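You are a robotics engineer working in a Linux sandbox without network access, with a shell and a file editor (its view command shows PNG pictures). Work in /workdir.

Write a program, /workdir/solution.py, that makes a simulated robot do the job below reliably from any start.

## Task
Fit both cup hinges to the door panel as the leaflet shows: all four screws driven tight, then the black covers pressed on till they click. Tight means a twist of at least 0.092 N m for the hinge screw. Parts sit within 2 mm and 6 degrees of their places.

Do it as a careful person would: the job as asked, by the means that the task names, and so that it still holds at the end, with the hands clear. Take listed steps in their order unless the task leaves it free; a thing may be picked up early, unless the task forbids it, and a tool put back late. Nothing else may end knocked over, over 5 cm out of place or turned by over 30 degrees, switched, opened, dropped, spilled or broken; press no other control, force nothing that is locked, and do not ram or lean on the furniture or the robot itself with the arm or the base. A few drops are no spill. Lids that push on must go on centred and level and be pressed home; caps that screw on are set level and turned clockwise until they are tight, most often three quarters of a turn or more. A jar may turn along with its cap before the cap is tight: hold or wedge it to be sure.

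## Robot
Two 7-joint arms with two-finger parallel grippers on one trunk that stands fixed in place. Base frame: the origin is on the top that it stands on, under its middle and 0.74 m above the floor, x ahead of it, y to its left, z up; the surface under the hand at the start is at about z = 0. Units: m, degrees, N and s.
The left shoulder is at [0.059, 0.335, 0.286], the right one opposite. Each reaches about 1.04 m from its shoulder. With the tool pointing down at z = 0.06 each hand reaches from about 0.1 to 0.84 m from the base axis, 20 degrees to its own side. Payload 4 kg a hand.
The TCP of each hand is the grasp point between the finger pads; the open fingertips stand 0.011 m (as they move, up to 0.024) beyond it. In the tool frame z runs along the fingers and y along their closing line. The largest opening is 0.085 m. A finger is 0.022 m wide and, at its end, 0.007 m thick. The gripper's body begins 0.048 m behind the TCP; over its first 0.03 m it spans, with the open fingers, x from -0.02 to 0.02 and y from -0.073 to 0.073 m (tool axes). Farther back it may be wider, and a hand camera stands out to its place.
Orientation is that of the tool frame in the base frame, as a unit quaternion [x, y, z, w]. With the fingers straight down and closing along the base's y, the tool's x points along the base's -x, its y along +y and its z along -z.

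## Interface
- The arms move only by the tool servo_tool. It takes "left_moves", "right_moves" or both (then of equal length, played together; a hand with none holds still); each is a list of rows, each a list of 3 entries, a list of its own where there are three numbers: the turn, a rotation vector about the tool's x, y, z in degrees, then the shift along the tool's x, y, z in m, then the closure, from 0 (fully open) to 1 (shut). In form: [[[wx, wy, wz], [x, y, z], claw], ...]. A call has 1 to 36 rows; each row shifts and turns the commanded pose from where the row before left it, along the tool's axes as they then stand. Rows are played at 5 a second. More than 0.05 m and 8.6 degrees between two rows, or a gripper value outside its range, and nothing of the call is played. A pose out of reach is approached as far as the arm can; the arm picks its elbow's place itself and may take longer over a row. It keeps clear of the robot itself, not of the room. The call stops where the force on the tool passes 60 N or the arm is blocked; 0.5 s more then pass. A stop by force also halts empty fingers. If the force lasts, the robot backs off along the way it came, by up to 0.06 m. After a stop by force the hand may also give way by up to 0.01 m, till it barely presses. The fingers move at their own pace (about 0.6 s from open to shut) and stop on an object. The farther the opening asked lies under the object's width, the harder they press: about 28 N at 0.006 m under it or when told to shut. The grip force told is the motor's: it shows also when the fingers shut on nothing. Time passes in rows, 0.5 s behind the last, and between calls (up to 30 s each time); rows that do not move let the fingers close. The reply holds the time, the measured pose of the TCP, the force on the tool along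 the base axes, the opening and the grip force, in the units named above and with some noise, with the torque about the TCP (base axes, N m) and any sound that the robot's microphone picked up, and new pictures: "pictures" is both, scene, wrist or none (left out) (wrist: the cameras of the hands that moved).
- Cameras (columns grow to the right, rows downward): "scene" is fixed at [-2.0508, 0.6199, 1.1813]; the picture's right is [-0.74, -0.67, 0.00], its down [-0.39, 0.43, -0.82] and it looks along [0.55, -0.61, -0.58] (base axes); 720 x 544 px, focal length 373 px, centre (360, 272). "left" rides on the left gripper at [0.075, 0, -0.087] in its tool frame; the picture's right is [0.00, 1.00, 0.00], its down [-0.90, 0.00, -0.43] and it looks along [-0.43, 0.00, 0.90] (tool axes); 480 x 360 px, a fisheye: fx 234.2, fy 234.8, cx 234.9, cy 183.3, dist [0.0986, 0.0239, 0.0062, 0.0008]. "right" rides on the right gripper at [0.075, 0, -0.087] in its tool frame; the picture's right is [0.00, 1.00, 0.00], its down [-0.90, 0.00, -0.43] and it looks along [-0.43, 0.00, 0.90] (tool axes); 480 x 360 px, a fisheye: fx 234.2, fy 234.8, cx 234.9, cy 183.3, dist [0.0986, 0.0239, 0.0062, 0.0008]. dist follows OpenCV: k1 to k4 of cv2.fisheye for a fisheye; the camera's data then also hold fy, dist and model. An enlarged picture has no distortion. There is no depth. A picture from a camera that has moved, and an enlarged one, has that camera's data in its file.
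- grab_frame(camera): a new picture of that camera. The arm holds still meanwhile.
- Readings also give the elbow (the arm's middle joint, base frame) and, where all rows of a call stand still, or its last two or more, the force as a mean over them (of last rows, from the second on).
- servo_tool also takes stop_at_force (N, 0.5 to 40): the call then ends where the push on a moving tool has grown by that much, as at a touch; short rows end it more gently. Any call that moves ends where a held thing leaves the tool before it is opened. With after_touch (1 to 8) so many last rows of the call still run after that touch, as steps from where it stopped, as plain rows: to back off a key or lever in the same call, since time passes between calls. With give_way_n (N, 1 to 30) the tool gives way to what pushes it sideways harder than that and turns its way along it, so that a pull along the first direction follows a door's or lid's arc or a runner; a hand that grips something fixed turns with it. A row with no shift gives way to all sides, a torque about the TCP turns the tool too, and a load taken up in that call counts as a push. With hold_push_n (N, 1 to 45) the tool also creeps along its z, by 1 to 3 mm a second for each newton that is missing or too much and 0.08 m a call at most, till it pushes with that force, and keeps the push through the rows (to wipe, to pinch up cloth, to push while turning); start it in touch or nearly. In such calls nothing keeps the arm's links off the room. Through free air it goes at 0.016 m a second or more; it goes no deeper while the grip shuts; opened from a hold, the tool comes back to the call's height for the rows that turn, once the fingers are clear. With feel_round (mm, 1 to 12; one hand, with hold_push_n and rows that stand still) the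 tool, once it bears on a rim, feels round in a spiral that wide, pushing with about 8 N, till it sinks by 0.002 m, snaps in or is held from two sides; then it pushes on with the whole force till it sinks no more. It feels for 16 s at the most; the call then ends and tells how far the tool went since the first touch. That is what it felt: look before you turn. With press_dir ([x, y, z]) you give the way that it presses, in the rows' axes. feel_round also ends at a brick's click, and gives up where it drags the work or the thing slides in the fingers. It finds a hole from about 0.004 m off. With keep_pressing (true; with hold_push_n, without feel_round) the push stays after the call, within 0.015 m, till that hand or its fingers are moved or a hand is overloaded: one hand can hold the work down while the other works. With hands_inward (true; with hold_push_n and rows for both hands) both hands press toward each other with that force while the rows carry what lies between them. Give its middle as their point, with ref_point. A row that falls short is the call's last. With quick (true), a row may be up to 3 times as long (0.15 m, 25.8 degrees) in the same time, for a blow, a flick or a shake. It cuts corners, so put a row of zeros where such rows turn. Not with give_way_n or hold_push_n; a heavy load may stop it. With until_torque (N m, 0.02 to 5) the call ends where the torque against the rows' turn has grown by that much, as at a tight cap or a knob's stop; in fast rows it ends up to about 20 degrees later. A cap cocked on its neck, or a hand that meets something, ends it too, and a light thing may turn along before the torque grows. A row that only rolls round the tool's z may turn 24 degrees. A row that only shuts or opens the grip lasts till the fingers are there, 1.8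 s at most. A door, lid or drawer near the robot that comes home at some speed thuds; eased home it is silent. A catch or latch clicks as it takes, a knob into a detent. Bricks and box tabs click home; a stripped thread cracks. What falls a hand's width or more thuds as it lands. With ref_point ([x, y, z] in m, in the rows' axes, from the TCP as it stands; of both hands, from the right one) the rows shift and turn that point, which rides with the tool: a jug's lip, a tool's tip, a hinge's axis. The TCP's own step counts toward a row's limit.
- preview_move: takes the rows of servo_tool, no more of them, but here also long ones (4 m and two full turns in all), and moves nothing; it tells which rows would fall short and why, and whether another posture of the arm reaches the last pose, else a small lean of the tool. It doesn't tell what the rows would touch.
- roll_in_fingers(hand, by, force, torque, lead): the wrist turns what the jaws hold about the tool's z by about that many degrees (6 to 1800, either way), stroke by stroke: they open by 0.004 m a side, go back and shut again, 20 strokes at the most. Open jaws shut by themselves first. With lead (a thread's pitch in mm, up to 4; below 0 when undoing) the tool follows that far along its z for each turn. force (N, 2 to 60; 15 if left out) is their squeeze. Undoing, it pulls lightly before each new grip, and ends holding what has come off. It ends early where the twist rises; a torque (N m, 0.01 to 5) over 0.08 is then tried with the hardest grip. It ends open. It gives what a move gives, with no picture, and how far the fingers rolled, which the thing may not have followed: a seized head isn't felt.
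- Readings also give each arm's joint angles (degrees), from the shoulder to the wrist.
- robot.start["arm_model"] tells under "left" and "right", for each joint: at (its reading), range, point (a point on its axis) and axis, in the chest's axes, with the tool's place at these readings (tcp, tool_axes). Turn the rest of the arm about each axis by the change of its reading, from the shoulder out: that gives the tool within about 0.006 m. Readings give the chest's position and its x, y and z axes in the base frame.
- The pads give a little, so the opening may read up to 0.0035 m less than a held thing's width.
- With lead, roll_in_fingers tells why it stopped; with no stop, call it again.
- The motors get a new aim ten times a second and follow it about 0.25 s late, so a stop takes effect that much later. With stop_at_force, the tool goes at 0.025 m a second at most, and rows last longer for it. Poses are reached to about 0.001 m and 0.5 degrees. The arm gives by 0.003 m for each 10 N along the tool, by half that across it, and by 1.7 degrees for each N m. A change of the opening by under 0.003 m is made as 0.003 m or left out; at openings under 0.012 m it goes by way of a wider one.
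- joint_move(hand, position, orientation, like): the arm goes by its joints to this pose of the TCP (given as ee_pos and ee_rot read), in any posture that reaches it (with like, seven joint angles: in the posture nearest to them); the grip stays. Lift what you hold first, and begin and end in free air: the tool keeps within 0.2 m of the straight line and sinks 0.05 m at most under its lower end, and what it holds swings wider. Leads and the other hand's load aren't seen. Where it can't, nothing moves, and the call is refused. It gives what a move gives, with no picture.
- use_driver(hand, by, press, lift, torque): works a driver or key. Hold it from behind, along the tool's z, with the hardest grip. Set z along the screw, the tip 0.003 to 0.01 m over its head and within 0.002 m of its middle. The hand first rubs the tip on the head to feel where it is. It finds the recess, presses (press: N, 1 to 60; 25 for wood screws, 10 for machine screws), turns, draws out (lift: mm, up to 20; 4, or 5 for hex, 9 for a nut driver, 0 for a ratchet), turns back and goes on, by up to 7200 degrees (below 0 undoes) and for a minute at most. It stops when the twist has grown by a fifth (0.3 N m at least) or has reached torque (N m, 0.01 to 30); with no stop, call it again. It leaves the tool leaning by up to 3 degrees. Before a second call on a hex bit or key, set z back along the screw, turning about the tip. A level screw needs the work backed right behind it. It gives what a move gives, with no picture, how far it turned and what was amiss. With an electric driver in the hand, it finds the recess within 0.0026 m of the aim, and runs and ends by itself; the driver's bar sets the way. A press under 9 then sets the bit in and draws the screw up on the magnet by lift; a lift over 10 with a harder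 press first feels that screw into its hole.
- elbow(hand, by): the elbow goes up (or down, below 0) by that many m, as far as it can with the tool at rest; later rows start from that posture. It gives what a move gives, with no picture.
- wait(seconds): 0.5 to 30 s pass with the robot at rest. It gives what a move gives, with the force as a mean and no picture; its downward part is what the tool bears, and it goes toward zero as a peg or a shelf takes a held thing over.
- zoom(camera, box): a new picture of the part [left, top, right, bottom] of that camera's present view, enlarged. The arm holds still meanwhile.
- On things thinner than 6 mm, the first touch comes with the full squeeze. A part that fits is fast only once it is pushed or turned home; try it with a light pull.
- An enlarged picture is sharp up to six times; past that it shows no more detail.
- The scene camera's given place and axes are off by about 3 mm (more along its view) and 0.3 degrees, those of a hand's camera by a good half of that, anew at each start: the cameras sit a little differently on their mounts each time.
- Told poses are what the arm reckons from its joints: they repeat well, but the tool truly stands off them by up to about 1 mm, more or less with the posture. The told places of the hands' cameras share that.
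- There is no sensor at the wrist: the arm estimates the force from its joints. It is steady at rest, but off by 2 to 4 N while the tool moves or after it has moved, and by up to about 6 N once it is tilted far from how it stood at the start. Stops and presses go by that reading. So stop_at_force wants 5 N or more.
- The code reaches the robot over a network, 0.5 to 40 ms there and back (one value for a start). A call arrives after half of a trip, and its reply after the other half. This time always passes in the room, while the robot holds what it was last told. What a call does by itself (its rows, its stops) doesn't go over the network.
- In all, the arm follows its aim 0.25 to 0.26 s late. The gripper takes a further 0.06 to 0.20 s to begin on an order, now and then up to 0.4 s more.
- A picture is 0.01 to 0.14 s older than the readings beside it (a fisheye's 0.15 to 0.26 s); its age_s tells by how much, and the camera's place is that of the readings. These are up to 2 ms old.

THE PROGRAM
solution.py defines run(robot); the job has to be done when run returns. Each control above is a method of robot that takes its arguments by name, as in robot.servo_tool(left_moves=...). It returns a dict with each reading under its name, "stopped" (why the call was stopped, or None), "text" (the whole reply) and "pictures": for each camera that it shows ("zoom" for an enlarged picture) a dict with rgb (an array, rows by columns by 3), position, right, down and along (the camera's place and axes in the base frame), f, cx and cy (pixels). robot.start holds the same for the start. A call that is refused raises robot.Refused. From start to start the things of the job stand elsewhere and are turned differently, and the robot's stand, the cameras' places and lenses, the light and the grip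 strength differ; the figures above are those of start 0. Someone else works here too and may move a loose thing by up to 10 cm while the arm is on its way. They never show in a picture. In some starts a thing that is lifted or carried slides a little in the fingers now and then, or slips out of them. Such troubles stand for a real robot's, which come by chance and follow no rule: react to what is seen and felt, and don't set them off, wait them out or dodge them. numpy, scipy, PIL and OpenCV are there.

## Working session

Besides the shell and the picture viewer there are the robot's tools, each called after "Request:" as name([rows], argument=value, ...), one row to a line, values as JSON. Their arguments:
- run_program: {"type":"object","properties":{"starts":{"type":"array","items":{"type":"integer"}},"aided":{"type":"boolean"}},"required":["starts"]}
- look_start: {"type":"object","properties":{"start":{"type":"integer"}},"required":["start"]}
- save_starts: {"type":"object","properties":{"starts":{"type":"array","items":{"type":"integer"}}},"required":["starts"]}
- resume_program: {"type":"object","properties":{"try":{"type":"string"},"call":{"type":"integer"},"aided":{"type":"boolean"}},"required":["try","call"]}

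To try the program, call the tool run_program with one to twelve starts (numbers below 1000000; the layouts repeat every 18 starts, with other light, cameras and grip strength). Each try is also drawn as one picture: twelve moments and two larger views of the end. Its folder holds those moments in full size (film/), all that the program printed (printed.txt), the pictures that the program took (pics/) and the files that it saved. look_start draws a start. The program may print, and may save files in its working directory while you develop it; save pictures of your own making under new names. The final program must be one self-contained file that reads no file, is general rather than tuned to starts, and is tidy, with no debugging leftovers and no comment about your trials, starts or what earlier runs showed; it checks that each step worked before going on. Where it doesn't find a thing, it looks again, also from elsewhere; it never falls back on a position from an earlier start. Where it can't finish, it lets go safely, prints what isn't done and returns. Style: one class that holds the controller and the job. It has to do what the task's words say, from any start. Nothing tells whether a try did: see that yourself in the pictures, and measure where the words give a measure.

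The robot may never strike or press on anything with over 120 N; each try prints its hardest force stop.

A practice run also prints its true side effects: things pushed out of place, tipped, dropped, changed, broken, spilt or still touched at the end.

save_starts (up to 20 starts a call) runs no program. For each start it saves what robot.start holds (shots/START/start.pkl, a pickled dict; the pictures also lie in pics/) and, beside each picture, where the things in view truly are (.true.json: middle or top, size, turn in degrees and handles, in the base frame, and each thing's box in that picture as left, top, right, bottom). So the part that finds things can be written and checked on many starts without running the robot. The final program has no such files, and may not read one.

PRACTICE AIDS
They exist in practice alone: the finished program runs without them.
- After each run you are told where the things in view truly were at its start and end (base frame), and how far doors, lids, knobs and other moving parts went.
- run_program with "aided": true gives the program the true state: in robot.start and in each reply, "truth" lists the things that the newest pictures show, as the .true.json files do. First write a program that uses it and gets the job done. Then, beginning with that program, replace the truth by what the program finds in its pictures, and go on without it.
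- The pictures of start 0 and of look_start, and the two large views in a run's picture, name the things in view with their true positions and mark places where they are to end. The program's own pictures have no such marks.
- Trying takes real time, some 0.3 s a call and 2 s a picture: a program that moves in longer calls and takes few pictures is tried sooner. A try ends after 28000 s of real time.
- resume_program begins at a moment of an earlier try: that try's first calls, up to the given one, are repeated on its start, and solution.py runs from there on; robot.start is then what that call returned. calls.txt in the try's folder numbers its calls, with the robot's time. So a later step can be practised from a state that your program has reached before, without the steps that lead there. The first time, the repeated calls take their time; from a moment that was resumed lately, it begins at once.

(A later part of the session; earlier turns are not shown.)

```bash
cd /workdir && cat src/d_match.py src/e_room.py
```

```text
# ---------------------------------------------------------------- matching models to pictures

def edge_field(rgb, blur):
    """Per pixel, the doubled direction of the colour gradient as a vector that is about 1 long
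    on the crest of any clear edge, whatever its contrast."""
    soft = cv2.GaussianBlur(np.log(rgb.astype(np.float32) + 25), (0, 0), blur)
    across, along = cv2.Sobel(soft, -1, 1, 0), cv2.Sobel(soft, -1, 0, 1)
    field = np.dstack([(across ** 2 - along ** 2).sum(2), (2 * across * along).sum(2)])
    strength = np.sqrt(np.hypot(field[..., 0], field[..., 1]))
    reach = 2 * int(np.ceil(1.5 * blur)) + 1
    crest = cv2.dilate(strength, np.ones((reach, reach), np.uint8))
    floor = 1.5 * np.median(strength) + 0.12 / blur
    return field / (crest ** 2 + np.float32(floor ** 2))[..., None]


def edges_of(view, blur):
    if blur not in view.fields:
        view.fields[blur] = edge_field(view.rgb, blur)
    return view.fields[blur]


def hidden(points, eye, bodies):
    """Which points lie behind one of the convex bodies, seen from the eye."""
    behind = np.zeros(len(points), bool)
    rays = unit(eye - points)
    for faces in bodies:
        outside = points @ faces[:, :3].T + faces[:, 3] + 0.05 * MM
        slope = rays @ faces[:, :3].T
        crossing = -outside / np.where(np.abs(slope) < 1e-9, 1e-9, slope)
        enter = np.where(slope < 0, crossing, 0).max(1)
        behind |= np.where(slope >= 0, crossing, np.inf).min(1) > np.maximum(enter, 0)
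    return behind


def outline(model, frame, view, others=()):
    """The model's edge points that a view can show; others are (model, frame) in the way."""
    eye = apply(inverse(frame), view.frame[:3, 3])
    first, second = [((eye - model.points) * normal).sum(1) > 0 for normal in model.normals]
    index = np.flatnonzero((first != second) | (first & model.sharp))
    index = index[~hidden(model.points[index], eye, model.bodies)]
    for other, place in others:
        into = inverse(place) @ frame
        index = index[~hidden(apply(into, model.points[index]), apply(into, eye), other.bodies)]
    return model.points[index], model.steps[index], model.weights[index]


def doubled(steps, weights):
    """What edge_field holds on edges that run along the steps, times their length and weight."""
    x, y = steps[..., 0], steps[..., 1]
    return np.stack([y * y - x * x, -2 * x * y], -1) * (weights / (np.hypot(x, y) + 1e-9))[..., None]


def sample(image, pixels):
    pixels = pixels.astype(np.float32)
    return cv2.remap(image, pixels[..., 0], pixels[..., 1], cv2.INTER_LINEAR)


def in_picture(view, pixels, margin=2):
    return ((pixels > margin) & (pixels < np.array(view.rgb.shape[1::-1]) - 1 - margin)).all(-1)


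def agreement(model, frame, views, blur, others=(), share=0.7):
    """A function that tells, from 0 to 1, how well the model fits the views near this frame.
    It counts against the fit if less than the given share of the model is in the pictures."""
    seen, total, whole = [], 0.0, 0.0
    for view in views:
        points, steps, weights = outline(model, frame, view, others)
        pixels = project(view, apply(frame, points))
        wanted = doubled(project(view, apply(frame, points + steps)) - pixels, weights)
        shown, lengths = in_picture(view, pixels), np.linalg.norm(wanted, axis=1)
        total, whole = total + lengths[shown].sum(), whole + lengths.sum()
        if shown.any():
            seen.append((view, points[shown], wanted[shown]))

    def score(at):
        return sum((sample(edges_of(view, blur), project(view, apply(at, points))[None])[0] * wanted).sum()
                   for view, points, wanted in seen) / max(total, share * whole, 1e-9)
    return score


def refine(model, frame, views, freedom='xyZ', axes=np.eye(4), others=(), blurs=(3, 1.5), share=0.7):
    """Slides and turns the model till it fits best. Small letters of freedom shift it along the
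    given axes, capitals turn it about them. Gives the frame and the agreement."""
    radius = np.linalg.norm(model.points - model.middle, axis=1).max()
    pixel = np.linalg.norm(apply(frame, model.middle) - views[0].frame[:3, 3]) / views[0].focus[0]
    twists = np.eye(6)[['xyzXYZ'.index(letter) for letter in freedom]].reshape(-1, 2, 3)
    twists = twists @ axes[:3, :3].T * [[pixel], [1.5 * pixel / radius]]

    def moved(amounts):
        shift, turn = np.tensordot(amounts, twists, 1)
        step = np.eye(4)
        step[:3, :3] = cv2.Rodrigues(turn)[0]
        step[:3, 3] = shift + pivot - step[:3, :3] @ pivot
        return step @ frame

    for blur in blurs:
        score, pivot = agreement(model, frame, views, blur, others, share), apply(frame, model.middle)
        simplex = np.vstack([np.zeros(len(twists)), np.eye(len(twists)) * blur])
        best = optimize.minimize(lambda amounts: -score(moved(amounts)), simplex[0], method='Nelder-Mead',
                                 options=dict(initial_simplex=simplex, xatol=0.1 * blur, fatol=1e-3))
        frame = moved(best.x)
    return frame, -best.fun


def flatten(view, plane, reach, step):
    """The view as a square map of the plane round its origin, and where it has no picture."""
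    count = int(reach / step)
    x, y = np.meshgrid(*[np.arange(-count, count + 1) * step] * 2)
    pixels = project(view, apply(plane, np.dstack([x, y, 0 * x])))
    shrink = np.linalg.norm(pixels[count, count + 1] - pixels[count, count])
    rgb = cv2.GaussianBlur(view.rgb, (0, 0), 0.4 * shrink) if shrink > 1.5 else view.rgb
    return sample(rgb, pixels), ~in_picture(view, pixels)


def scan(model, frames, view, plane, reach, step, count=3, others=()):
    """Slides the model, in each of the frames, over the plane by up to reach.
    Gives the best few frames."""
    into = inverse(plane)
    eye = apply(into, view.frame[:3, 3])

    def cast(points):
        return (eye + (points - eye) * (eye[2] / (eye[2] - points[:, 2:])))[:, :2] / step

    stencils = []
    for frame in frames:
        points, steps, weights = outline(model, frame, view, others)
        spots = cast(apply(into @ frame, points))
        stencils.append((spots, doubled(cast(apply(into @ frame, points + steps)) - spots, weights)))
    size = int(max(np.abs(spots).max(initial=0) for spots, _ in stencils)) + 2
    rgb, blank = flatten(view, plane, reach + size * step, step)
    field = edge_field(rgb, 1.2)
    field[ndimage.binary_dilation(blank, iterations=4)] = 0
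    scores = []
    for spots, wanted in stencils:
        stencil = np.zeros((2 * size + 1, 2 * size + 1, 2), np.float32)
        column, row = (np.rint(spots).astype(int) + size).T
        np.add.at(stencil, (row, column), wanted / (np.linalg.norm(wanted, axis=1).sum() + 1e-9))
        scores.append(cv2.matchTemplate(field, stencil, cv2.TM_CCORR))
    scores = np.array(scores)
    crests = np.argwhere(scores == ndimage.maximum_filter(scores, (5, 9, 9), mode=('wrap', 'nearest', 'nearest')))
    crests = crests[np.argsort(-scores[tuple(crests.T)])[:count]]
    half = scores.shape[1] // 2
    return [shifted(frames[k], plane[:3, :2] @ [column - half, row - half] * step) for k, row, column in crests]


def best_fit(fits):
    return max(fits, key=lambda fit: fit[1], default=(None, 0.0))


def match(model, frame, view, reach, turns, others=()):
    """The best frame, and its agreement, of a model that is slid and turned on its support."""
    found = scan(getattr(model, 'coarse', model), [turned(frame, turn) for turn in turns], view,
                 placed(frame[:3, 3] + UP * model.level), reach, model.grain, 4, others)
    return best_fit(refine(model, guess, [view], others=others) for guess in found)


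def joined(parts):
    """One model made of several (model, frame)."""
    def gathered(pick):
        return np.concatenate([pick(model, frame) for model, frame in parts])

    return Item(points=gathered(lambda model, frame: apply(frame, model.points)),
                steps=gathered(lambda model, frame: model.steps @ frame[:3, :3].T),
                normals=[gathered(lambda model, frame: model.normals[k] @ frame[:3, :3].T) for k in (0, 1)],
                sharp=gathered(lambda model, _: model.sharp), weights=gathered(lambda model, _: model.weights),
                bodies=[faces @ inverse(frame) for model, frame in parts for faces in model.bodies],
                middle=apply(parts[0][1], parts[0][0].middle))


def grid(reach, step):
    """Level shifts by up to reach, which is given for x and y."""
    return np.array([(x, y, 0) for x, y in product(*[np.arange(-limit, limit, step) for limit in reach])])


def sweep(model, frames, views, reach):
    """Slides a wire model over the table in all views at once. Gives its best frame and agreement."""
    shifts, fits = grid(reach, 4 * MM), []
    for frame in frames:
        points, found, total = shifts[:, None] + apply(frame, model.points), 0.0, 0.0
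        for view in views:
            pixels = project(view, points)
            steps = project(view, points + model.steps @ frame[:3, :3].T) - pixels
            shown = in_picture(view, pixels)
            found = found + (sample(edges_of(view, 1.5), pixels) * unit(doubled(steps, shown))).sum((1, 2))
            total = total + shown.sum(1)
        scores = found / (total + 0.2 * total.max() + 1)
        fits.append((shifted(frame, shifts[scores.argmax()]), scores.max()))
    return best_fit(fits)


def orange_handle(frame, views, reach):
    """The frame near a given one in which the driver's handle covers most orange, and how much."""
    shifts = grid(reach, 4 * MM)
    inside = np.vstack([at_height(rectangle(38, 38), z) for z in range(95, 220, 20)])
    points, found, total = shifts[:, None] + apply(frame, inside), 0.0, 0.0
    for view in views:
        red, green, blue = view.rgb.astype(np.float32).transpose(2, 0, 1) + 10
        orange = ((red > 1.6 * green) & (red > 2.4 * blue) & (red > 90)).astype(np.float32)
        pixels = project(view, points)
        found = found + sample(cv2.blur(orange, (5, 5)), pixels).sum(1)
        total = total + in_picture(view, pixels).sum(1)
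    scores = found / (total + len(inside))
    return shifted(frame, shifts[scores.argmax()]), scores.max()


def specks(view, centre, reach, step=0.5 * MM):
    """Places of a screw's size that look unlike all that lies round them, as (point, strength)."""
    rgb, blank = flatten(view, placed(centre), reach, step)
    soft = np.log(cv2.GaussianBlur(rgb, (0, 0), 1.0) + np.float32(25))
    odd = np.full(blank.shape, 0.25, np.float32)
    for shift in np.rint(circle(34 * MM / step, corners=24)).astype(int):
        odd = np.minimum(odd, cv2.absdiff(soft, np.roll(soft, shift, (0, 1))) @ np.float32([1 / 3] * 3))
    strength = cv2.GaussianBlur(odd, (0, 0), 3 * MM / step)
    strength[ndimage.maximum_filter(blank, int(32 * MM / step), mode='constant', cval=True)] = 0
    crests = np.argwhere((strength == ndimage.maximum_filter(strength, 21)) & (strength > 0.05))
    return [(centre + np.append(crest[::-1] - len(blank) // 2, 0) * step, strength[tuple(crest)]) for crest in crests]


# ---------------------------------------------------------------- room to move

def hand_spheres(opening):
    """Spheres (x, y, z, radius) in the tool's frame that fill the fingers, wrist and camera."""
    half, end = opening / MM / 2, pad_end(opening) / MM
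    finger = [(x, half + 3.5, end - back, 3.5) for x in (-7.5, 0, 7.5) for back in (3.5, 11, 19, 27)]
    finger += [(0, half + 8, end - 32, 10), (0, half + 18, end - 48, 15), (0, half / 2 + 8, end - 62, 20),
               (0, half / 2 + 40, -72, 16)]
    body = [(0, 0, -100, 39), (0, 0, -130, 42), (0, 0, -165, 45), (0, 0, -200, 45), (0, 0, -235, 45),
            (0, 0, -270, 46), (0, 0, -310, 50), (82, 0, -102, 25), (50, 0, -125, 25)]
    return np.array(finger + [(x, -y, z, radius) for x, y, z, radius in finger] + body) * MM


def load_spheres(model, hold):
    """Points all over a held thing's boxes, as spheres in the tool's frame."""
    points = [point for low, high in model.boxes for point in
              product(*[np.linspace(a, b, int((b - a) / 0.025) + 2) for a, b in zip(low, high)])]
    return np.column_stack([apply(hold, points), np.zeros(len(points))])


def carried(frames, spheres):
    """The spheres of a tool at each of its frames."""
    centres = spheres[:, :3] @ frames[..., :3, :3].swapaxes(-1, -2) + frames[..., None, :3, 3]
    return np.concatenate([centres, np.broadcast_to(spheres[:, 3:], centres.shape[:-1] + (1,))], -1)


def link_spheres(shoulder, elbow, wrist):
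    """Spheres along the upper arm and the forearm."""
    centres = np.stack([a + (b - a) * part for a, b in ((shoulder, elbow), (elbow, wrist))
                        for part in (0.4, 0.6, 0.8, 1.0)], -2)
    return np.concatenate([centres, np.full(centres.shape[:-1] + (1,), 0.048)], -1)


def boxes_of(things):
    return [(shifted(thing.frame, thing.frame[:3, :3] @ (low + high) / 2), (high - low) / 2)
            for thing in things for low, high in thing.model.boxes]


def gaps(spheres, boxes, margin):
    """How far each sphere is from the nearest box; boxes over margin below it don't count."""
    flat = spheres.reshape(-1, 4)
    result, bottom = np.full(len(flat), 1.0), flat[:, 2] - flat[:, 3] - margin
    for frame, half in boxes:
        near = np.flatnonzero(bottom < frame[2, 3] + np.abs(frame[2, :3]) @ half)
        outside = np.abs((flat[near, :3] - frame[:3, 3]) @ frame[:3, :3]) - half
        distance = np.linalg.norm(np.maximum(outside, 0), axis=1) + np.minimum(outside.max(1, initial=-1), 0)
        result[near] = np.minimum(result[near], distance - flat[near, 3])
    return result.reshape(spheres.shape[:-1])


def screened(point, eye, boxes, margin):
    """Whether one of the boxes, grown by the margin, holds a point or hides it from the eye."""
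    bodies = [np.column_stack([np.vstack([np.eye(3), -np.eye(3)]), -np.tile(half + margin, 2)]) @ inverse(frame)
              for frame, half in boxes]
    return hidden(point[None], eye, bodies)[0]


def strain(arm, frames, spheres, boxes):
    """The cost of each row of tool frames for an arm with its elbow up: infinite where one of them
    is out of reach or has no room, and high near the limits of the joints."""
    upper, fore, last = arm.lengths
    wrist = frames[..., :3, 3] - last * frames[..., :3, 2]
    reach, along = np.linalg.norm(wrist - arm.shoulder, axis=-1, keepdims=True), unit(wrist - arm.shoulder)
    foot = np.minimum((upper ** 2 - fore ** 2 + reach ** 2) / (2 * reach), upper)
    elbow = arm.shoulder + along * foot + unit(UP - along * along[..., 2:]) * np.sqrt(upper ** 2 - foot ** 2)
    forearm = np.einsum('...i,...ij', unit(wrist - elbow), frames[..., :3, :3])
    bend, roll, reach = np.degrees(np.arccos(forearm[..., 2])), np.abs(heading(forearm)), reach[..., 0]
    cost = (((reach - 0.5) / 0.22) ** 4 + (np.maximum(roll - 135, 0) / 30) ** 2
            + (np.maximum(np.abs(bend - 62) - 35, 0) / 18) ** 2)
    cost = np.where((reach > 0.26) & (reach < 0.715) & (bend < 120), cost, np.inf).max(1)
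    near = np.isfinite(cost)
    spheres = np.concatenate([carried(frames[near], spheres), link_spheres(arm.shoulder, elbow[near], wrist[near])], 2)
    gap = gaps(spheres, boxes, 0).min((1, 2), initial=1)
    cost[near] += np.where(gap < 0, np.inf, 3 * np.maximum(1 - gap / (8 * MM), 0) ** 2)
    return cost


def path(centre, start, goal, height, bend, count):
    """Tool poses from start to goal: up to the height, across, and down again. With bend they go
    round the centre. The first and the last five are on the upright legs."""
    ends = np.array([start, goal])
    ends[:, 2] = np.maximum(ends[:, 2], height)
    across, offsets = np.linspace(*ends, count + 1), ends[:, :2] - centre[:2]
    if bend:
        radius = np.linspace(*np.linalg.norm(offsets, axis=1), count + 1)
        angle = np.radians(np.linspace(*heading(offsets), count + 1))
        across[:, :2] = centre[:2] + (radius * [np.cos(angle), np.sin(angle)]).T
    return np.vstack([np.linspace(start, ends[0], 6)[:-1], across, np.linspace(ends[1], goal, 6)[1:]])


def route(arm, joints, start, goal, spheres, boxes):
    """The best way between two tool frames that keeps the arm inside its limits and clear of
    the boxes: its frames, its cost and the joint angles at its end. None if there is no way."""
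    start, goal = tool_pose(start), tool_pose(goal)
    turn = wrap(goal[3] - start[3])
    for winding in (turn, turn - np.copysign(360, turn)):
        goal[3] = start[3] + winding
        count = int(max(np.linalg.norm(goal[:3] - start[:3]) / 0.025, np.linalg.norm(goal[3:] - start[3:]) / 7.5)) + 1
        poses = np.array([path(arm.shoulder, start, goal, min(start[2], goal[2]) + rise, bend, count)
                          for rise in (0, 0.025, 0.06, 0.12, 0.2, 0.3) for bend in (True, False)])
        frames = tool_frames(poses)
        angles, places, misses = follow(arm, np.tile(joints, (len(poses), 1)), frames)
        slack = np.degrees(np.minimum(angles - arm.limits[:, 0], arm.limits[:, 1] - angles)).min(2)
        able = (slack >= min(3, slack[0, 0] - 0.5)).all(1) & (misses < 0.01).all(1)
        if not able.any():
            continue
        frames, angles, slack = frames[able], angles[able], slack[able]
        links = link_spheres(arm.shoulder, places[able][..., 3, :], places[able][..., 5, :])
        gap = gaps(np.concatenate([carried(frames, spheres), links], 2), boxes, 0.025).min(2)
        needed = np.concatenate([[min(gap[0, 0] - MM, 0)] * 5, [(12 if count > 1 else 4) * MM] * (count + 1), [0] * 5])
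        cost = (np.linalg.norm(np.diff(frames[..., :3, 3], axis=1), axis=2).sum(1)
                + 0.05 * np.abs(np.diff(angles, axis=1)).sum((1, 2))
                + 0.5 * np.maximum(1 - gap[:, 5:-5].min(1) / 0.025, 0)
                + np.maximum(1 - slack[:, 5:].min(1) / 20, 0) ** 2 + 2 * np.maximum(1 - slack[:, -1] / 25, 0) ** 2
                + (angles[:, -1, 2] / 1.5) ** 4)
        cost[(gap < needed).any(1)] = np.inf
        if np.isfinite(cost.min()):
            return Item(frames=frames[cost.argmin()], cost=cost.min(), joints=angles[cost.argmin(), -1])
    return None


# ---------------------------------------------------------------- ways to hold the parts

def grasp(model, point, yaw, pitch, spot, width, opening, cost, final=True, skew=0):
    """A hold in which a point of the resting part, given from its place on the table, lies at a
    spot of the tool. Only a final one serves to fit the part; the others can set it aside.
    The fingers may come in with a skew, which squeezing turns the part out of."""
    tool, approach = [inverse(model.rest) @ tool_frames([*point, angle, pitch]) @ placed(-np.array(spot))
                      for angle in (yaw, yaw + skew)]
    return Item(approach=approach, hold=inverse(tool), spot=np.array(spot), width=width * MM,
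                opening=opening * MM, cost=cost, final=final)


def low_spot(depth, pitch, width, aside=0):
    """The spot of the pads that lies depth over their lowest point: at their end or corner."""
    inset = depth / (abs(np.sin(np.radians(pitch))) + np.cos(np.radians(pitch)))
    return np.array([-np.sign(pitch) * (11 - inset) if pitch else aside, 0, pad_end(width * MM) / MM - inset]) * MM


PITCHES = (0, 20, -20, 40, -35, 60)
HINGE.grasps = [grasp(HINGE, (POST_X * MM, 0, 0.06), yaw, pitch, (0, 0, 0.01), width, 38, abs(yaw) / 150 + abs(pitch) / 25)
                for yaw, width in ((0, 16.9), (90, 12.7), (-90, 12.7), (180, 16.9)) for pitch in PITCHES]
COVER.grasps = [grasp(COVER, UP * 5 * MM, yaw, pitch, low_spot(3.5 if pitch else 2, pitch, width), width, width + 19,
                      abs(pitch) / 40, width == 66 and not pitch)
                for yaw, width in ((0, 66), (90, 23), (-90, 23), (180, 66)) for pitch in PITCHES]
HEAD = LYING[:3, 3]
SCREW.grasps = [grasp(SCREW, HEAD, 0, pitch, low_spot(3.9, pitch, 8.9), 8.9, 20, abs(pitch - 62) / 20)
                for pitch in (54, 62, 70)]
SCREW.grasps += [grasp(SCREW, HEAD, yaw, 0, low_spot(3.6, 0, 8.9, aside), 8.9, 18, 0.4, False)
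                 for yaw in (0, 180) for aside in (-7, 7)]
SCREW.grasps += [grasp(SCREW, HEAD, yaw, pitch, low_spot(3.6, pitch, 8.9), 8.9, 24 if skew else 18,
                       abs(pitch) / 40 + abs(skew) / 30, False, skew)
                 for yaw in (0, 180) for pitch in PITCHES for skew in (0, -30, 30)]
SCREW.grasps += [grasp(SCREW, (-6 * MM, 0, 3.5 * MM), yaw, pitch, low_spot(3, pitch, 16.5), 16.5, 27,
                       2 + abs(pitch) / 30, False) for yaw in (-90, 90) for pitch in (0, 20, -20)]
DRIVER.grasps = [grasp(DRIVER, UP * 0.205, yaw, 0, (-2 * MM, 0, 0), 42, 72, 0) for yaw in (0, 180)]

HINGE.hover, COVER.hover, SCREW.hover, DRIVER.hover = 0.045, 0.035, 0.03, 0.09
```

```bash
cd /workdir && sed -n 1,380p src/f_job.py
```

```text
# ---------------------------------------------------------------- the robot at its job

class HingeFitter:
    """One hand works at a time while the other is parked. Every step is tried again, after a
    new look, until its check has passed."""

    def __init__(self, robot):
        self.robot, self.state = robot, robot.start
        self.arms = {hand: arm_model(robot.start, hand) for hand in HANDS}
        self.lens = {hand: as_view(robot.start['pictures'][hand]) for hand in HANDS}
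        self.mount = {hand: inverse(self.tool(hand)) @ self.lens[hand].frame for hand in HANDS}
        self.offset = {hand: np.zeros(3) for hand in HANDS}
        self.claw = {hand: 0.0 for hand in HANDS}
        self.hand, self.parked, self.load = HANDS[0], False, None
        self.things, self.missed_at, self.mirages = [], [], []
        self.stand = self.add(STAND, np.eye(4))
        self.wall = self.add(WALL, placed((0.565, 0, 0)))
        self.unseen = self.add(UNSEEN, placed((0, 1.2, 0)))
        self.panel = self.driver = self.block = None
        self.cups = [Item(name=f'the {side} hinge', seat=placed((x * MM, y * MM, CUP_FLOOR)), hinge=None, cover=None)
                     for side, (x, y) in zip(('right', 'left'), CUPS)]
        self.holes = [Item(name=f'the {side} screw of {cup.name}', cup=cup, screw=None, tight=False,
                           seat=cup.seat @ placed((FLANGE_X * MM, y * MM, PANEL_TOP - CUP_FLOOR)))
                      for cup in self.cups for side, y in zip(('right', 'left'), HOLES_Y)]
        self.setbacks, self.dice = 0, np.random.default_rng(0)

    # ------------------------------------------------------------ readings and what is known

    def call(self, name, **arguments):
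        try:
            reply = getattr(self.robot, name)(**arguments)
        except self.robot.Refused as refusal:
            raise Trouble(f'{name} was refused: {refusal}')
        if 'left_ee_pos' in reply:
            self.state = reply
        return reply

    def reading(self, name, hand=None):
        return np.array(self.state[f'{hand or self.hand}_{name}'])

    def tool(self, hand=None):
        frame = placed(self.reading('ee_pos', hand))
        frame[:3, :3] = Rotation.from_quat(self.reading('ee_rot', hand)).as_matrix()
        return frame

    def joints(self, hand=None):
        return np.radians(self.reading('joint angles', hand))

    def add(self, model, frame, score=1.0):
        """Notes a thing. Its seat is its frame on the panel once it is fitted there."""
        self.things.append(Item(model=model, frame=frame, score=score, seat=None, examined=False))
        return self.things[-1]

    def loose(self, model):
        return [thing for thing in self.things if thing.model is model and thing.seat is None]

    def fitted(self):
        return [thing for thing in self.things if thing.seat is not None]

    def obstacles(self, *spared):
        held = self.load and self.load.thing
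        return boxes_of(thing for thing in self.things if thing is not held and thing not in spared)

    def spheres(self, hand):
        """The room that a hand takes as it is now."""
        spheres = hand_spheres(min(self.reading('opening', hand), 0.085))
        if self.load and hand == self.hand:
            return np.vstack([spheres, load_spheres(self.load.thing.model, self.load.hold)])
        return spheres

    def in_view(self):
        """The fingers and what they hold, as (model, frame)."""
        parts = [(fingers(round(self.reading('opening') / MM)), self.tool())]
        return parts + ([(self.load.thing.model, self.tool() @ self.load.hold)] if self.load else [])

    def move_panel(self, frame):
        self.panel.frame = frame
        for thing in self.fitted():
            thing.frame = frame @ thing.seat

    # ------------------------------------------------------------ moving

    def play(self, frames, **options):
        """Takes the tool through frames. Tells whether a wanted touch ended the move."""
        rows, now = [], self.tool()
        for frame in frames:
            step, now = inverse(now) @ frame, frame
            rows.append([Rotation.from_matrix(step[:3, :3]).as_rotvec(degrees=True).tolist(),
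                         step[:3, 3].tolist(), self.claw[self.hand]])
        for first in range(0, len(rows), 36):
            stopped = self.call('servo_tool', **{f'{self.hand}_moves': rows[first:first + 36]}, **options)['stopped']
            if self.load and self.reading('opening') < self.load.grasp.width - 4 * MM:
                self.lose_load()
            if stopped and not options:
                raise Trouble(f'a move was stopped: {stopped}')
            if stopped:
                return True
        return False

    def slide(self, frame, step=0.02, **options):
        return self.play(between(self.tool(), frame, step), **options)

    def rise(self, height, step=0.015):
        self.slide(shifted(self.tool(), UP * height), step)

    def settle(self, frame, point=np.zeros(3), tolerance=0.3 * MM):
        """Goes to a frame and corrects until a point of the tool is where that frame puts it."""
        self.slide(frame, 0.012)
        for _ in range(10):
            error = apply(frame, point) - apply(self.tool(), point)
            if np.linalg.norm(error * [1, 1, 0.5]) < tolerance:
                break
            self.slide(shifted(self.tool(), 0.6 * error))

    def lower(self, depth, force=6, step=MM):
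        """Goes straight down until it touches or has come that far. Tells whether it touched."""
        return self.slide(shifted(self.tool(), -UP * depth), step, stop_at_force=force)

    def grip(self, opening):
        self.claw[self.hand] = float(np.clip(1 - opening / 0.085, 0, 1))
        self.play([self.tool()] * 2)

    def travel(self, goal):
        """Takes the hand to a frame by a way that is clear."""
        way = route(self.arms[self.hand], self.joints(), self.tool(), goal, self.spheres(self.hand), self.obstacles())
        if way is None:
            raise Trouble('there is no clear way for the arm')
        self.parked = False
        for leg in (way.frames[5:6], way.frames[6:-5], way.frames[-1:]):
            corners = [self.tool(), *leg]
            if max(np.divide(difference(corners[0], corners[-1]), (3 * MM, 2))) > 1:
                self.play([frame for a, b in zip(corners, corners[1:]) for frame in between(a, b, 0.035, 8)])
        if difference(self.tool(), goal)[0] > 3 * MM:
            self.slide(goal)
        if max(np.divide(difference(self.tool(), goal), (8 * MM, 4))) > 1:
            raise Trouble('the arm fell short of its goal')

    def raise_elbow(self):
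        """Undoes the sideways drift of the elbow that long moves leave behind."""
        shoulder_bend, swivel = np.degrees(self.joints()[1:3])
        if 30 < abs(swivel) and (shoulder_bend > 0 or abs(swivel) < 60):
            self.call('elbow', hand=self.hand, by=0.2)

    def park(self):
        """Takes the hand up and aside, and leaves the arm in its plain posture."""
        if self.parked:
            return
        shoulder, bearing = self.arms[self.hand].shoulder * [1, 1, 0], 55 * SIDE[self.hand]
        frame = tool_frames([*shoulder + 0.36 * direction(bearing) + 0.35 * UP, bearing + 180, 0])
        try:
            self.travel(frame)
            self.raise_elbow()
        except Trouble:
            self.rise(0.36 - self.tool()[2, 3], 0.03)
            outward = (self.tool()[:3, 3] - shoulder) * [1, 1, 0]
            self.slide(shifted(self.tool(), 0.3 * unit(outward) - outward), 0.03)
        if difference(self.tool(), frame)[1] > 5 or np.abs(self.joints()[[2, 4]]).max() > 0.6:
            self.call('joint_move', hand=self.hand, position=frame[:3, 3].tolist(), like=[-bearing, 10, 0, 90, 0, 80, 0],
                      orientation=Rotation.from_matrix(frame[:3, :3]).as_quat().tolist())
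        self.parked = True

    def use(self, hand):
        if hand != self.hand:
            self.park()
            self.hand = hand

    def choose(self, options):
        """The cheapest option whose hand can go through all its stops. An option has a hand, a cost
        and stops (frame, spheres, boxes). After setbacks the costs are shaken, to try other ways."""
        best, ways, found = None, {}, 0
        self.raise_elbow()
        for option in options:
            option.cost += (option.hand != self.hand) * 0.4 + self.dice.random() * min(self.setbacks, 4) * 0.5
        options = sorted((option for option in options if option.cost < np.inf), key=lambda option: option.cost)
        for option in options:
            if found >= 4 or len(ways) > 80 or best and option.cost > best.cost - 0.3:
                break
            joints, frame, key = self.joints(option.hand), self.tool(option.hand), option.hand.encode()
            for goal, spheres, boxes in option.stops:
                key += goal.tobytes()
                if key not in ways:
                    ways[key] = route(self.arms[option.hand], joints, frame, goal, spheres, boxes)
                if ways[key] is None:
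                    break
                joints, frame, option.cost = ways[key].joints, goal, option.cost + ways[key].cost
            else:
                found += 1
                best = option if best is None or option.cost < best.cost else best
        return best

    # ------------------------------------------------------------ seeing

    def overview(self):
        """The upper part of the hand camera's picture, where the fingers are not in the way."""
        view = as_view(self.call('grab_frame', camera=self.hand)['pictures'][self.hand], self.offset[self.hand])
        view.rgb = view.rgb[:205]
        return view

    def closeup(self, point, size):
        """An enlarged picture that reaches by size to all sides of a point."""
        local = apply(inverse(self.tool() @ self.mount[self.hand]), point)
        pixels = lens_pixels(self.lens[self.hand], (local[:2] + circle(2 * size, corners=4)) / local[2])
        corners = np.clip([pixels.min(0), pixels.max(0)], 0, self.lens[self.hand].rgb.shape[1::-1])
        reply = self.call('zoom', camera=self.hand, box=[int(value) for value in corners.flat])
        return as_view(reply['pictures']['zoom'], self.offset[self.hand])

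    def calibrate(self):
        """Finds how far the camera sits off its told place, from where it shows the open pads."""
        tool, model = self.tool(), fingers(round(self.reading('opening') / MM, 1))
        views = [self.closeup(apply(tool, (0.011, side * 0.0455, -0.007)), 0.018) for side in (-1, 1)]
        guesses = [tool @ placed(np.array(shift) * MM) for shift in
                   product(np.linspace(-4, 4, 9), np.linspace(-3, 3, 11), np.linspace(-7, 7, 11))]
        guesses.sort(key=agreement(model, tool, views, 5), reverse=True)
        frame, score = best_fit(refine(model, guess, views, 'xyz', tool, blurs=(4, 2, 1)) for guess in guesses[:4])
        if score > 0.2:
            self.offset[self.hand] += (tool[:3, 3] - frame[:3, 3]) @ views[0].frame[:3, :3]

    def look_at(self, point, distances, slant, yaws):
        """Brings a camera to one of the distances from a point, which it then sees at a slant
        from the fingers' direction. Views from straight above are preferred."""
        ray, options, boxes = np.array([-np.sin(np.radians(slant)), 0, np.cos(np.radians(slant))]), [], self.obstacles()
        sights = list(product(distances, yaws, (0, 12, -12, 25, -25, 40)))
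        screens = boxes_of(thing for thing in self.things if thing.model in (HINGE, DRIVER, BLOCK, RACK, LEAFLET, STAND))
        for hand in (self.hand,) if self.load else HANDS:
            eye, spheres = self.mount[hand][:3, 3], self.spheres(hand)
            frames = np.array([tool_frames([*point, yaw, slant + lean]) @ placed(-eye - distance * ray)
                               for distance, yaw, lean in sights])
            costs = strain(self.arms[hand], frames[:, None], spheres + [0, 0, 0, 5 * MM], boxes)
            options += [Item(hand=hand, stops=[(frame, spheres, boxes)],
                             cost=cost + (lean / 20) ** 2 + 3 * (distance / distances[0] - 1)
                             + 3 * screened(point + UP * 5 * MM, apply(frame, eye), screens, 2 * MM))
                        for frame, cost, (distance, _, lean) in zip(frames, costs, sights) if cost < np.inf]
        option = self.choose(options)
        if option is None:
            raise Trouble('no camera can be brought over the place')
        self.use(option.hand)
        self.travel(option.stops[0][0])

    def look_over(self, point):
        self.look_at(np.array([*point[:2], 0]), (0.41, 0.46, 0.58), 8, range(0, 360, 90))
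        return self.overview()

    def find_panel(self, spots):
        """Looks down on one spot after another until the panel shows. Gives the views."""
        views = []
        for spot in spots:
            views.append(self.look_over(spot))
            centre = np.array([*spot[:2], 0])
            guesses = scan(PANEL, [placed(centre, yaw) for yaw in range(-60, 61, 4)], views[-1],
                           placed(centre + UP * PANEL_TOP), 0.25, 3 * MM, 4)
            frame, score = best_fit(refine(PANEL, guess, views[-1:], blurs=(2, 1)) for guess in guesses)
            if score > 0.42:
                self.panel = self.panel or self.add(PANEL, frame)
                self.move_panel(frame)
                return views
        raise Trouble('the panel was not found')

    def find_furnishings(self, views):
        """Finds what stands round the panel, and frees the room that was unseen until then."""
        centre = self.panel.frame[:3, 3]
        fits = {LEAFLET: sweep(LEAFLET, [placed(centre + (0.17, 0, 0), yaw, 36.2) for yaw in (-4, 0, 4)], views, (0.1, 0.15)),
                RACK: sweep(RACK, [placed(centre + (0.03, -0.43, 0))], views, (0.12, 0.12)),
                SCREW_BLOCK: sweep(SCREW_BLOCK, [placed(centre - (0.19, 0, 0))], views, (0.07, 0.12)),
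                DRIVER: orange_handle(placed(centre + (0.05, 0.22, 0)) @ DRIVER.rest, views, (0.15, 0.15))}
        if min(score for _, score in fits.values()) < 0.12:
            raise Trouble('not all that stands round the panel was found')
        things = {model: self.add(model, frame) for model, (frame, _) in fits.items()}
        self.driver = things[DRIVER]
        self.block = self.add(BLOCK, self.driver.frame @ inverse(DRIVER.rest))
        self.wall.frame = placed((things[LEAFLET].frame[0, 3] + 0.19, 0, 0))
        self.unseen.frame = placed((0, things[RACK].frame[1, 3] - 0.1, 0))

    def tiles(self, point):
        """Four enlarged pictures that cover the table round a point, with their middles."""
        centres = [np.array([*point[:2] + shift, 0]) for shift in rectangle(0.16, 0.16)]
        return [(self.closeup(centre, 0.105), centre) for centre in centres]

    def support(self, point, eye, spared=None):
        """Where a thing rests that the eye sees at a point: on a cover, the panel or the table."""
        for thing in [*self.loose(COVER), self.panel]:
            low, high = thing.model.boxes[0]
            top = thing.frame[2, 3] + high[2]
            spot = point + (eye - point) * (top - point[2]) / (eye[2] - point[2])
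            if thing.model is not spared and (np.abs(apply(inverse(thing.frame), spot)) < high)[:2].all():
                return spot
        return point - (eye - point) * point[2] / (eye[2] - point[2])

    def note(self, model, frame, score, eye, screens, margin):
        """Keeps a sighting of a loose part, unless something known stands there."""
        point, apart = apply(frame, model.middle), (0.012 if model is SCREW else 0.025)
        ground = np.array([*point[:2], frame[2, 3] + model.level])
        if screened(ground, eye, boxes_of(screens), margin) or not -0.07 < point[0] < self.wall.frame[0, 3]:
            return
        if any(kind is model and np.linalg.norm((place - point)[:2]) < apart for kind, place in self.mirages):
            score *= 0.5
        twins = [thing for thing in self.loose(model)
                 if np.linalg.norm((apply(thing.frame, model.middle) - point)[:2]) < apart]
        if not twins:
            self.add(model, frame, score)
        elif score > twins[0].score:
            twins[0].frame, twins[0].score = frame, score

    def find_parts(self, tiles):
        """Notes the hinges, covers and screws that the tiles show."""
        screens = [thing for thing in self.things if thing.seat is not None
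                   or thing.model not in (PANEL, HINGE, COVER, SCREW)]
        for model in (HINGE, COVER):
            for view, centre in tiles:
                eye = view.frame[:3, 3]
                for guess in scan(getattr(model, 'coarse', model), [placed(centre, yaw) for yaw in model.turns], view,
                                  placed(centre + UP * model.level), 0.1, MM, 5):
                    guess[:3, 3] = self.support(guess[:3, 3], eye, COVER)
                    frame, score = refine(model, guess, [view], blurs=(2, 1), share=1)
                    if score > 0.3 and not self.on_rim(frame[:3, 3], 0.01):
                        self.note(model, frame, score, eye, screens, -2 * MM)
            ranked = sorted(self.loose(model), key=lambda thing: -thing.score)
            for thing in ranked[2:]:
                self.things.remove(thing)
            screens += ranked[:2] if model is HINGE else []
        for view, centre in tiles:
            eye = view.frame[:3, 3]
            for point, strength in specks(view, centre + UP * LYING[2, 3], 0.11):
                foot = self.support(point, eye)
                foot[:2] += (eye - foot)[:2] * LYING[2, 3] / (eye - foot)[2]
                doubtful = self.on_rim(foot, 0.006) or screened(point, eye, boxes_of(self.loose(COVER)), 4 * MM)
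                frame = placed(foot) @ placed((0.006, 0, 0)) @ LYING
                self.note(SCREW, frame, strength * (0.6 if doubtful else 1), eye, screens, 3 * MM)

    def on_rim(self, point, margin):
        """Whether a point is at an edge of the panel or at one of its cups."""
        local = apply(inverse(self.panel.frame), point)[:2]
        return (abs((np.abs(local) - PANEL.boxes[0][1][:2]).max()) < margin
                or min(np.linalg.norm(local - cup.seat[:2, 3]) for cup in self.cups) < 0.026 + margin)

    def survey_spots(self):
        y, shake = self.panel.frame[1, 3], self.dice.uniform(-0.02, 0.02, 2) * min(self.setbacks, 2)
        return [np.array(spot) + shake for spot in ((0.42, y + 0.11), (0.12, y + 0.11), (0.12, y - 0.21), (0.42, y - 0.21))]

    def survey(self):
        views, tiles = self.find_panel([(0.36, y) for y in (0.15, 0.5, -0.2, 0.7, -0.5)]), []
        x, y = self.panel.frame[:2, 3]
        views.append(self.look_over((min(x + 0.05, 0.42), y + 0.24)))
        for spot in self.survey_spots():
            views.append(self.look_over(spot))
            tiles += self.tiles(spot)
        views.append(self.look_over((min(x + 0.03, 0.42), y - 0.4)))
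        self.move_panel(refine(PANEL, self.panel.frame, views, blurs=(2, 1), share=0)[0])
        self.find_furnishings(views)
        self.find_parts(tiles)

    def search(self, spots):
        """Looks for loose parts round the spots."""
        self.grip(0.085)
        tiles = []
        for spot in spots:
            self.look_over(spot)
            tiles += self.tiles(spot)
        self.find_parts(tiles)

    def locate(self, thing, reach):
        """Takes a close look at a loose thing, to be sure of it and of its place."""
        model = thing.model
        view = self.closeup(apply(thing.frame, model.middle), model.size)
        frame, score = match(model, thing.frame, view, reach, model.turns, self.in_view())
        if score < model.sure:
            self.things.remove(thing)
            self.mirages.append((model, apply(thing.frame, model.middle)))
            self.missed_at += [thing.frame[:3, 3]] if thing.examined or thing.score > 0.4 * model.sure + 0.04 else []
            raise Trouble(f'a {model.name} is not where it was seen')
        thing.frame, thing.examined, thing.score = frame, True, 1.0

    def locate_driver(self):
        """Takes a close look at the driver's top from over it."""
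        view = self.closeup(apply(self.driver.frame, (0, 0, 0.19)), DRIVER.size)
        frame, score = match(DRIVER, self.driver.frame, view, 0.02, DRIVER.turns, self.in_view())
        _, orange = orange_handle(frame, [view], (2 * MM, 2 * MM))
        if score < DRIVER.sure or orange < 0.15:
            view = self.look_over(self.driver.frame[:3, 3])
```

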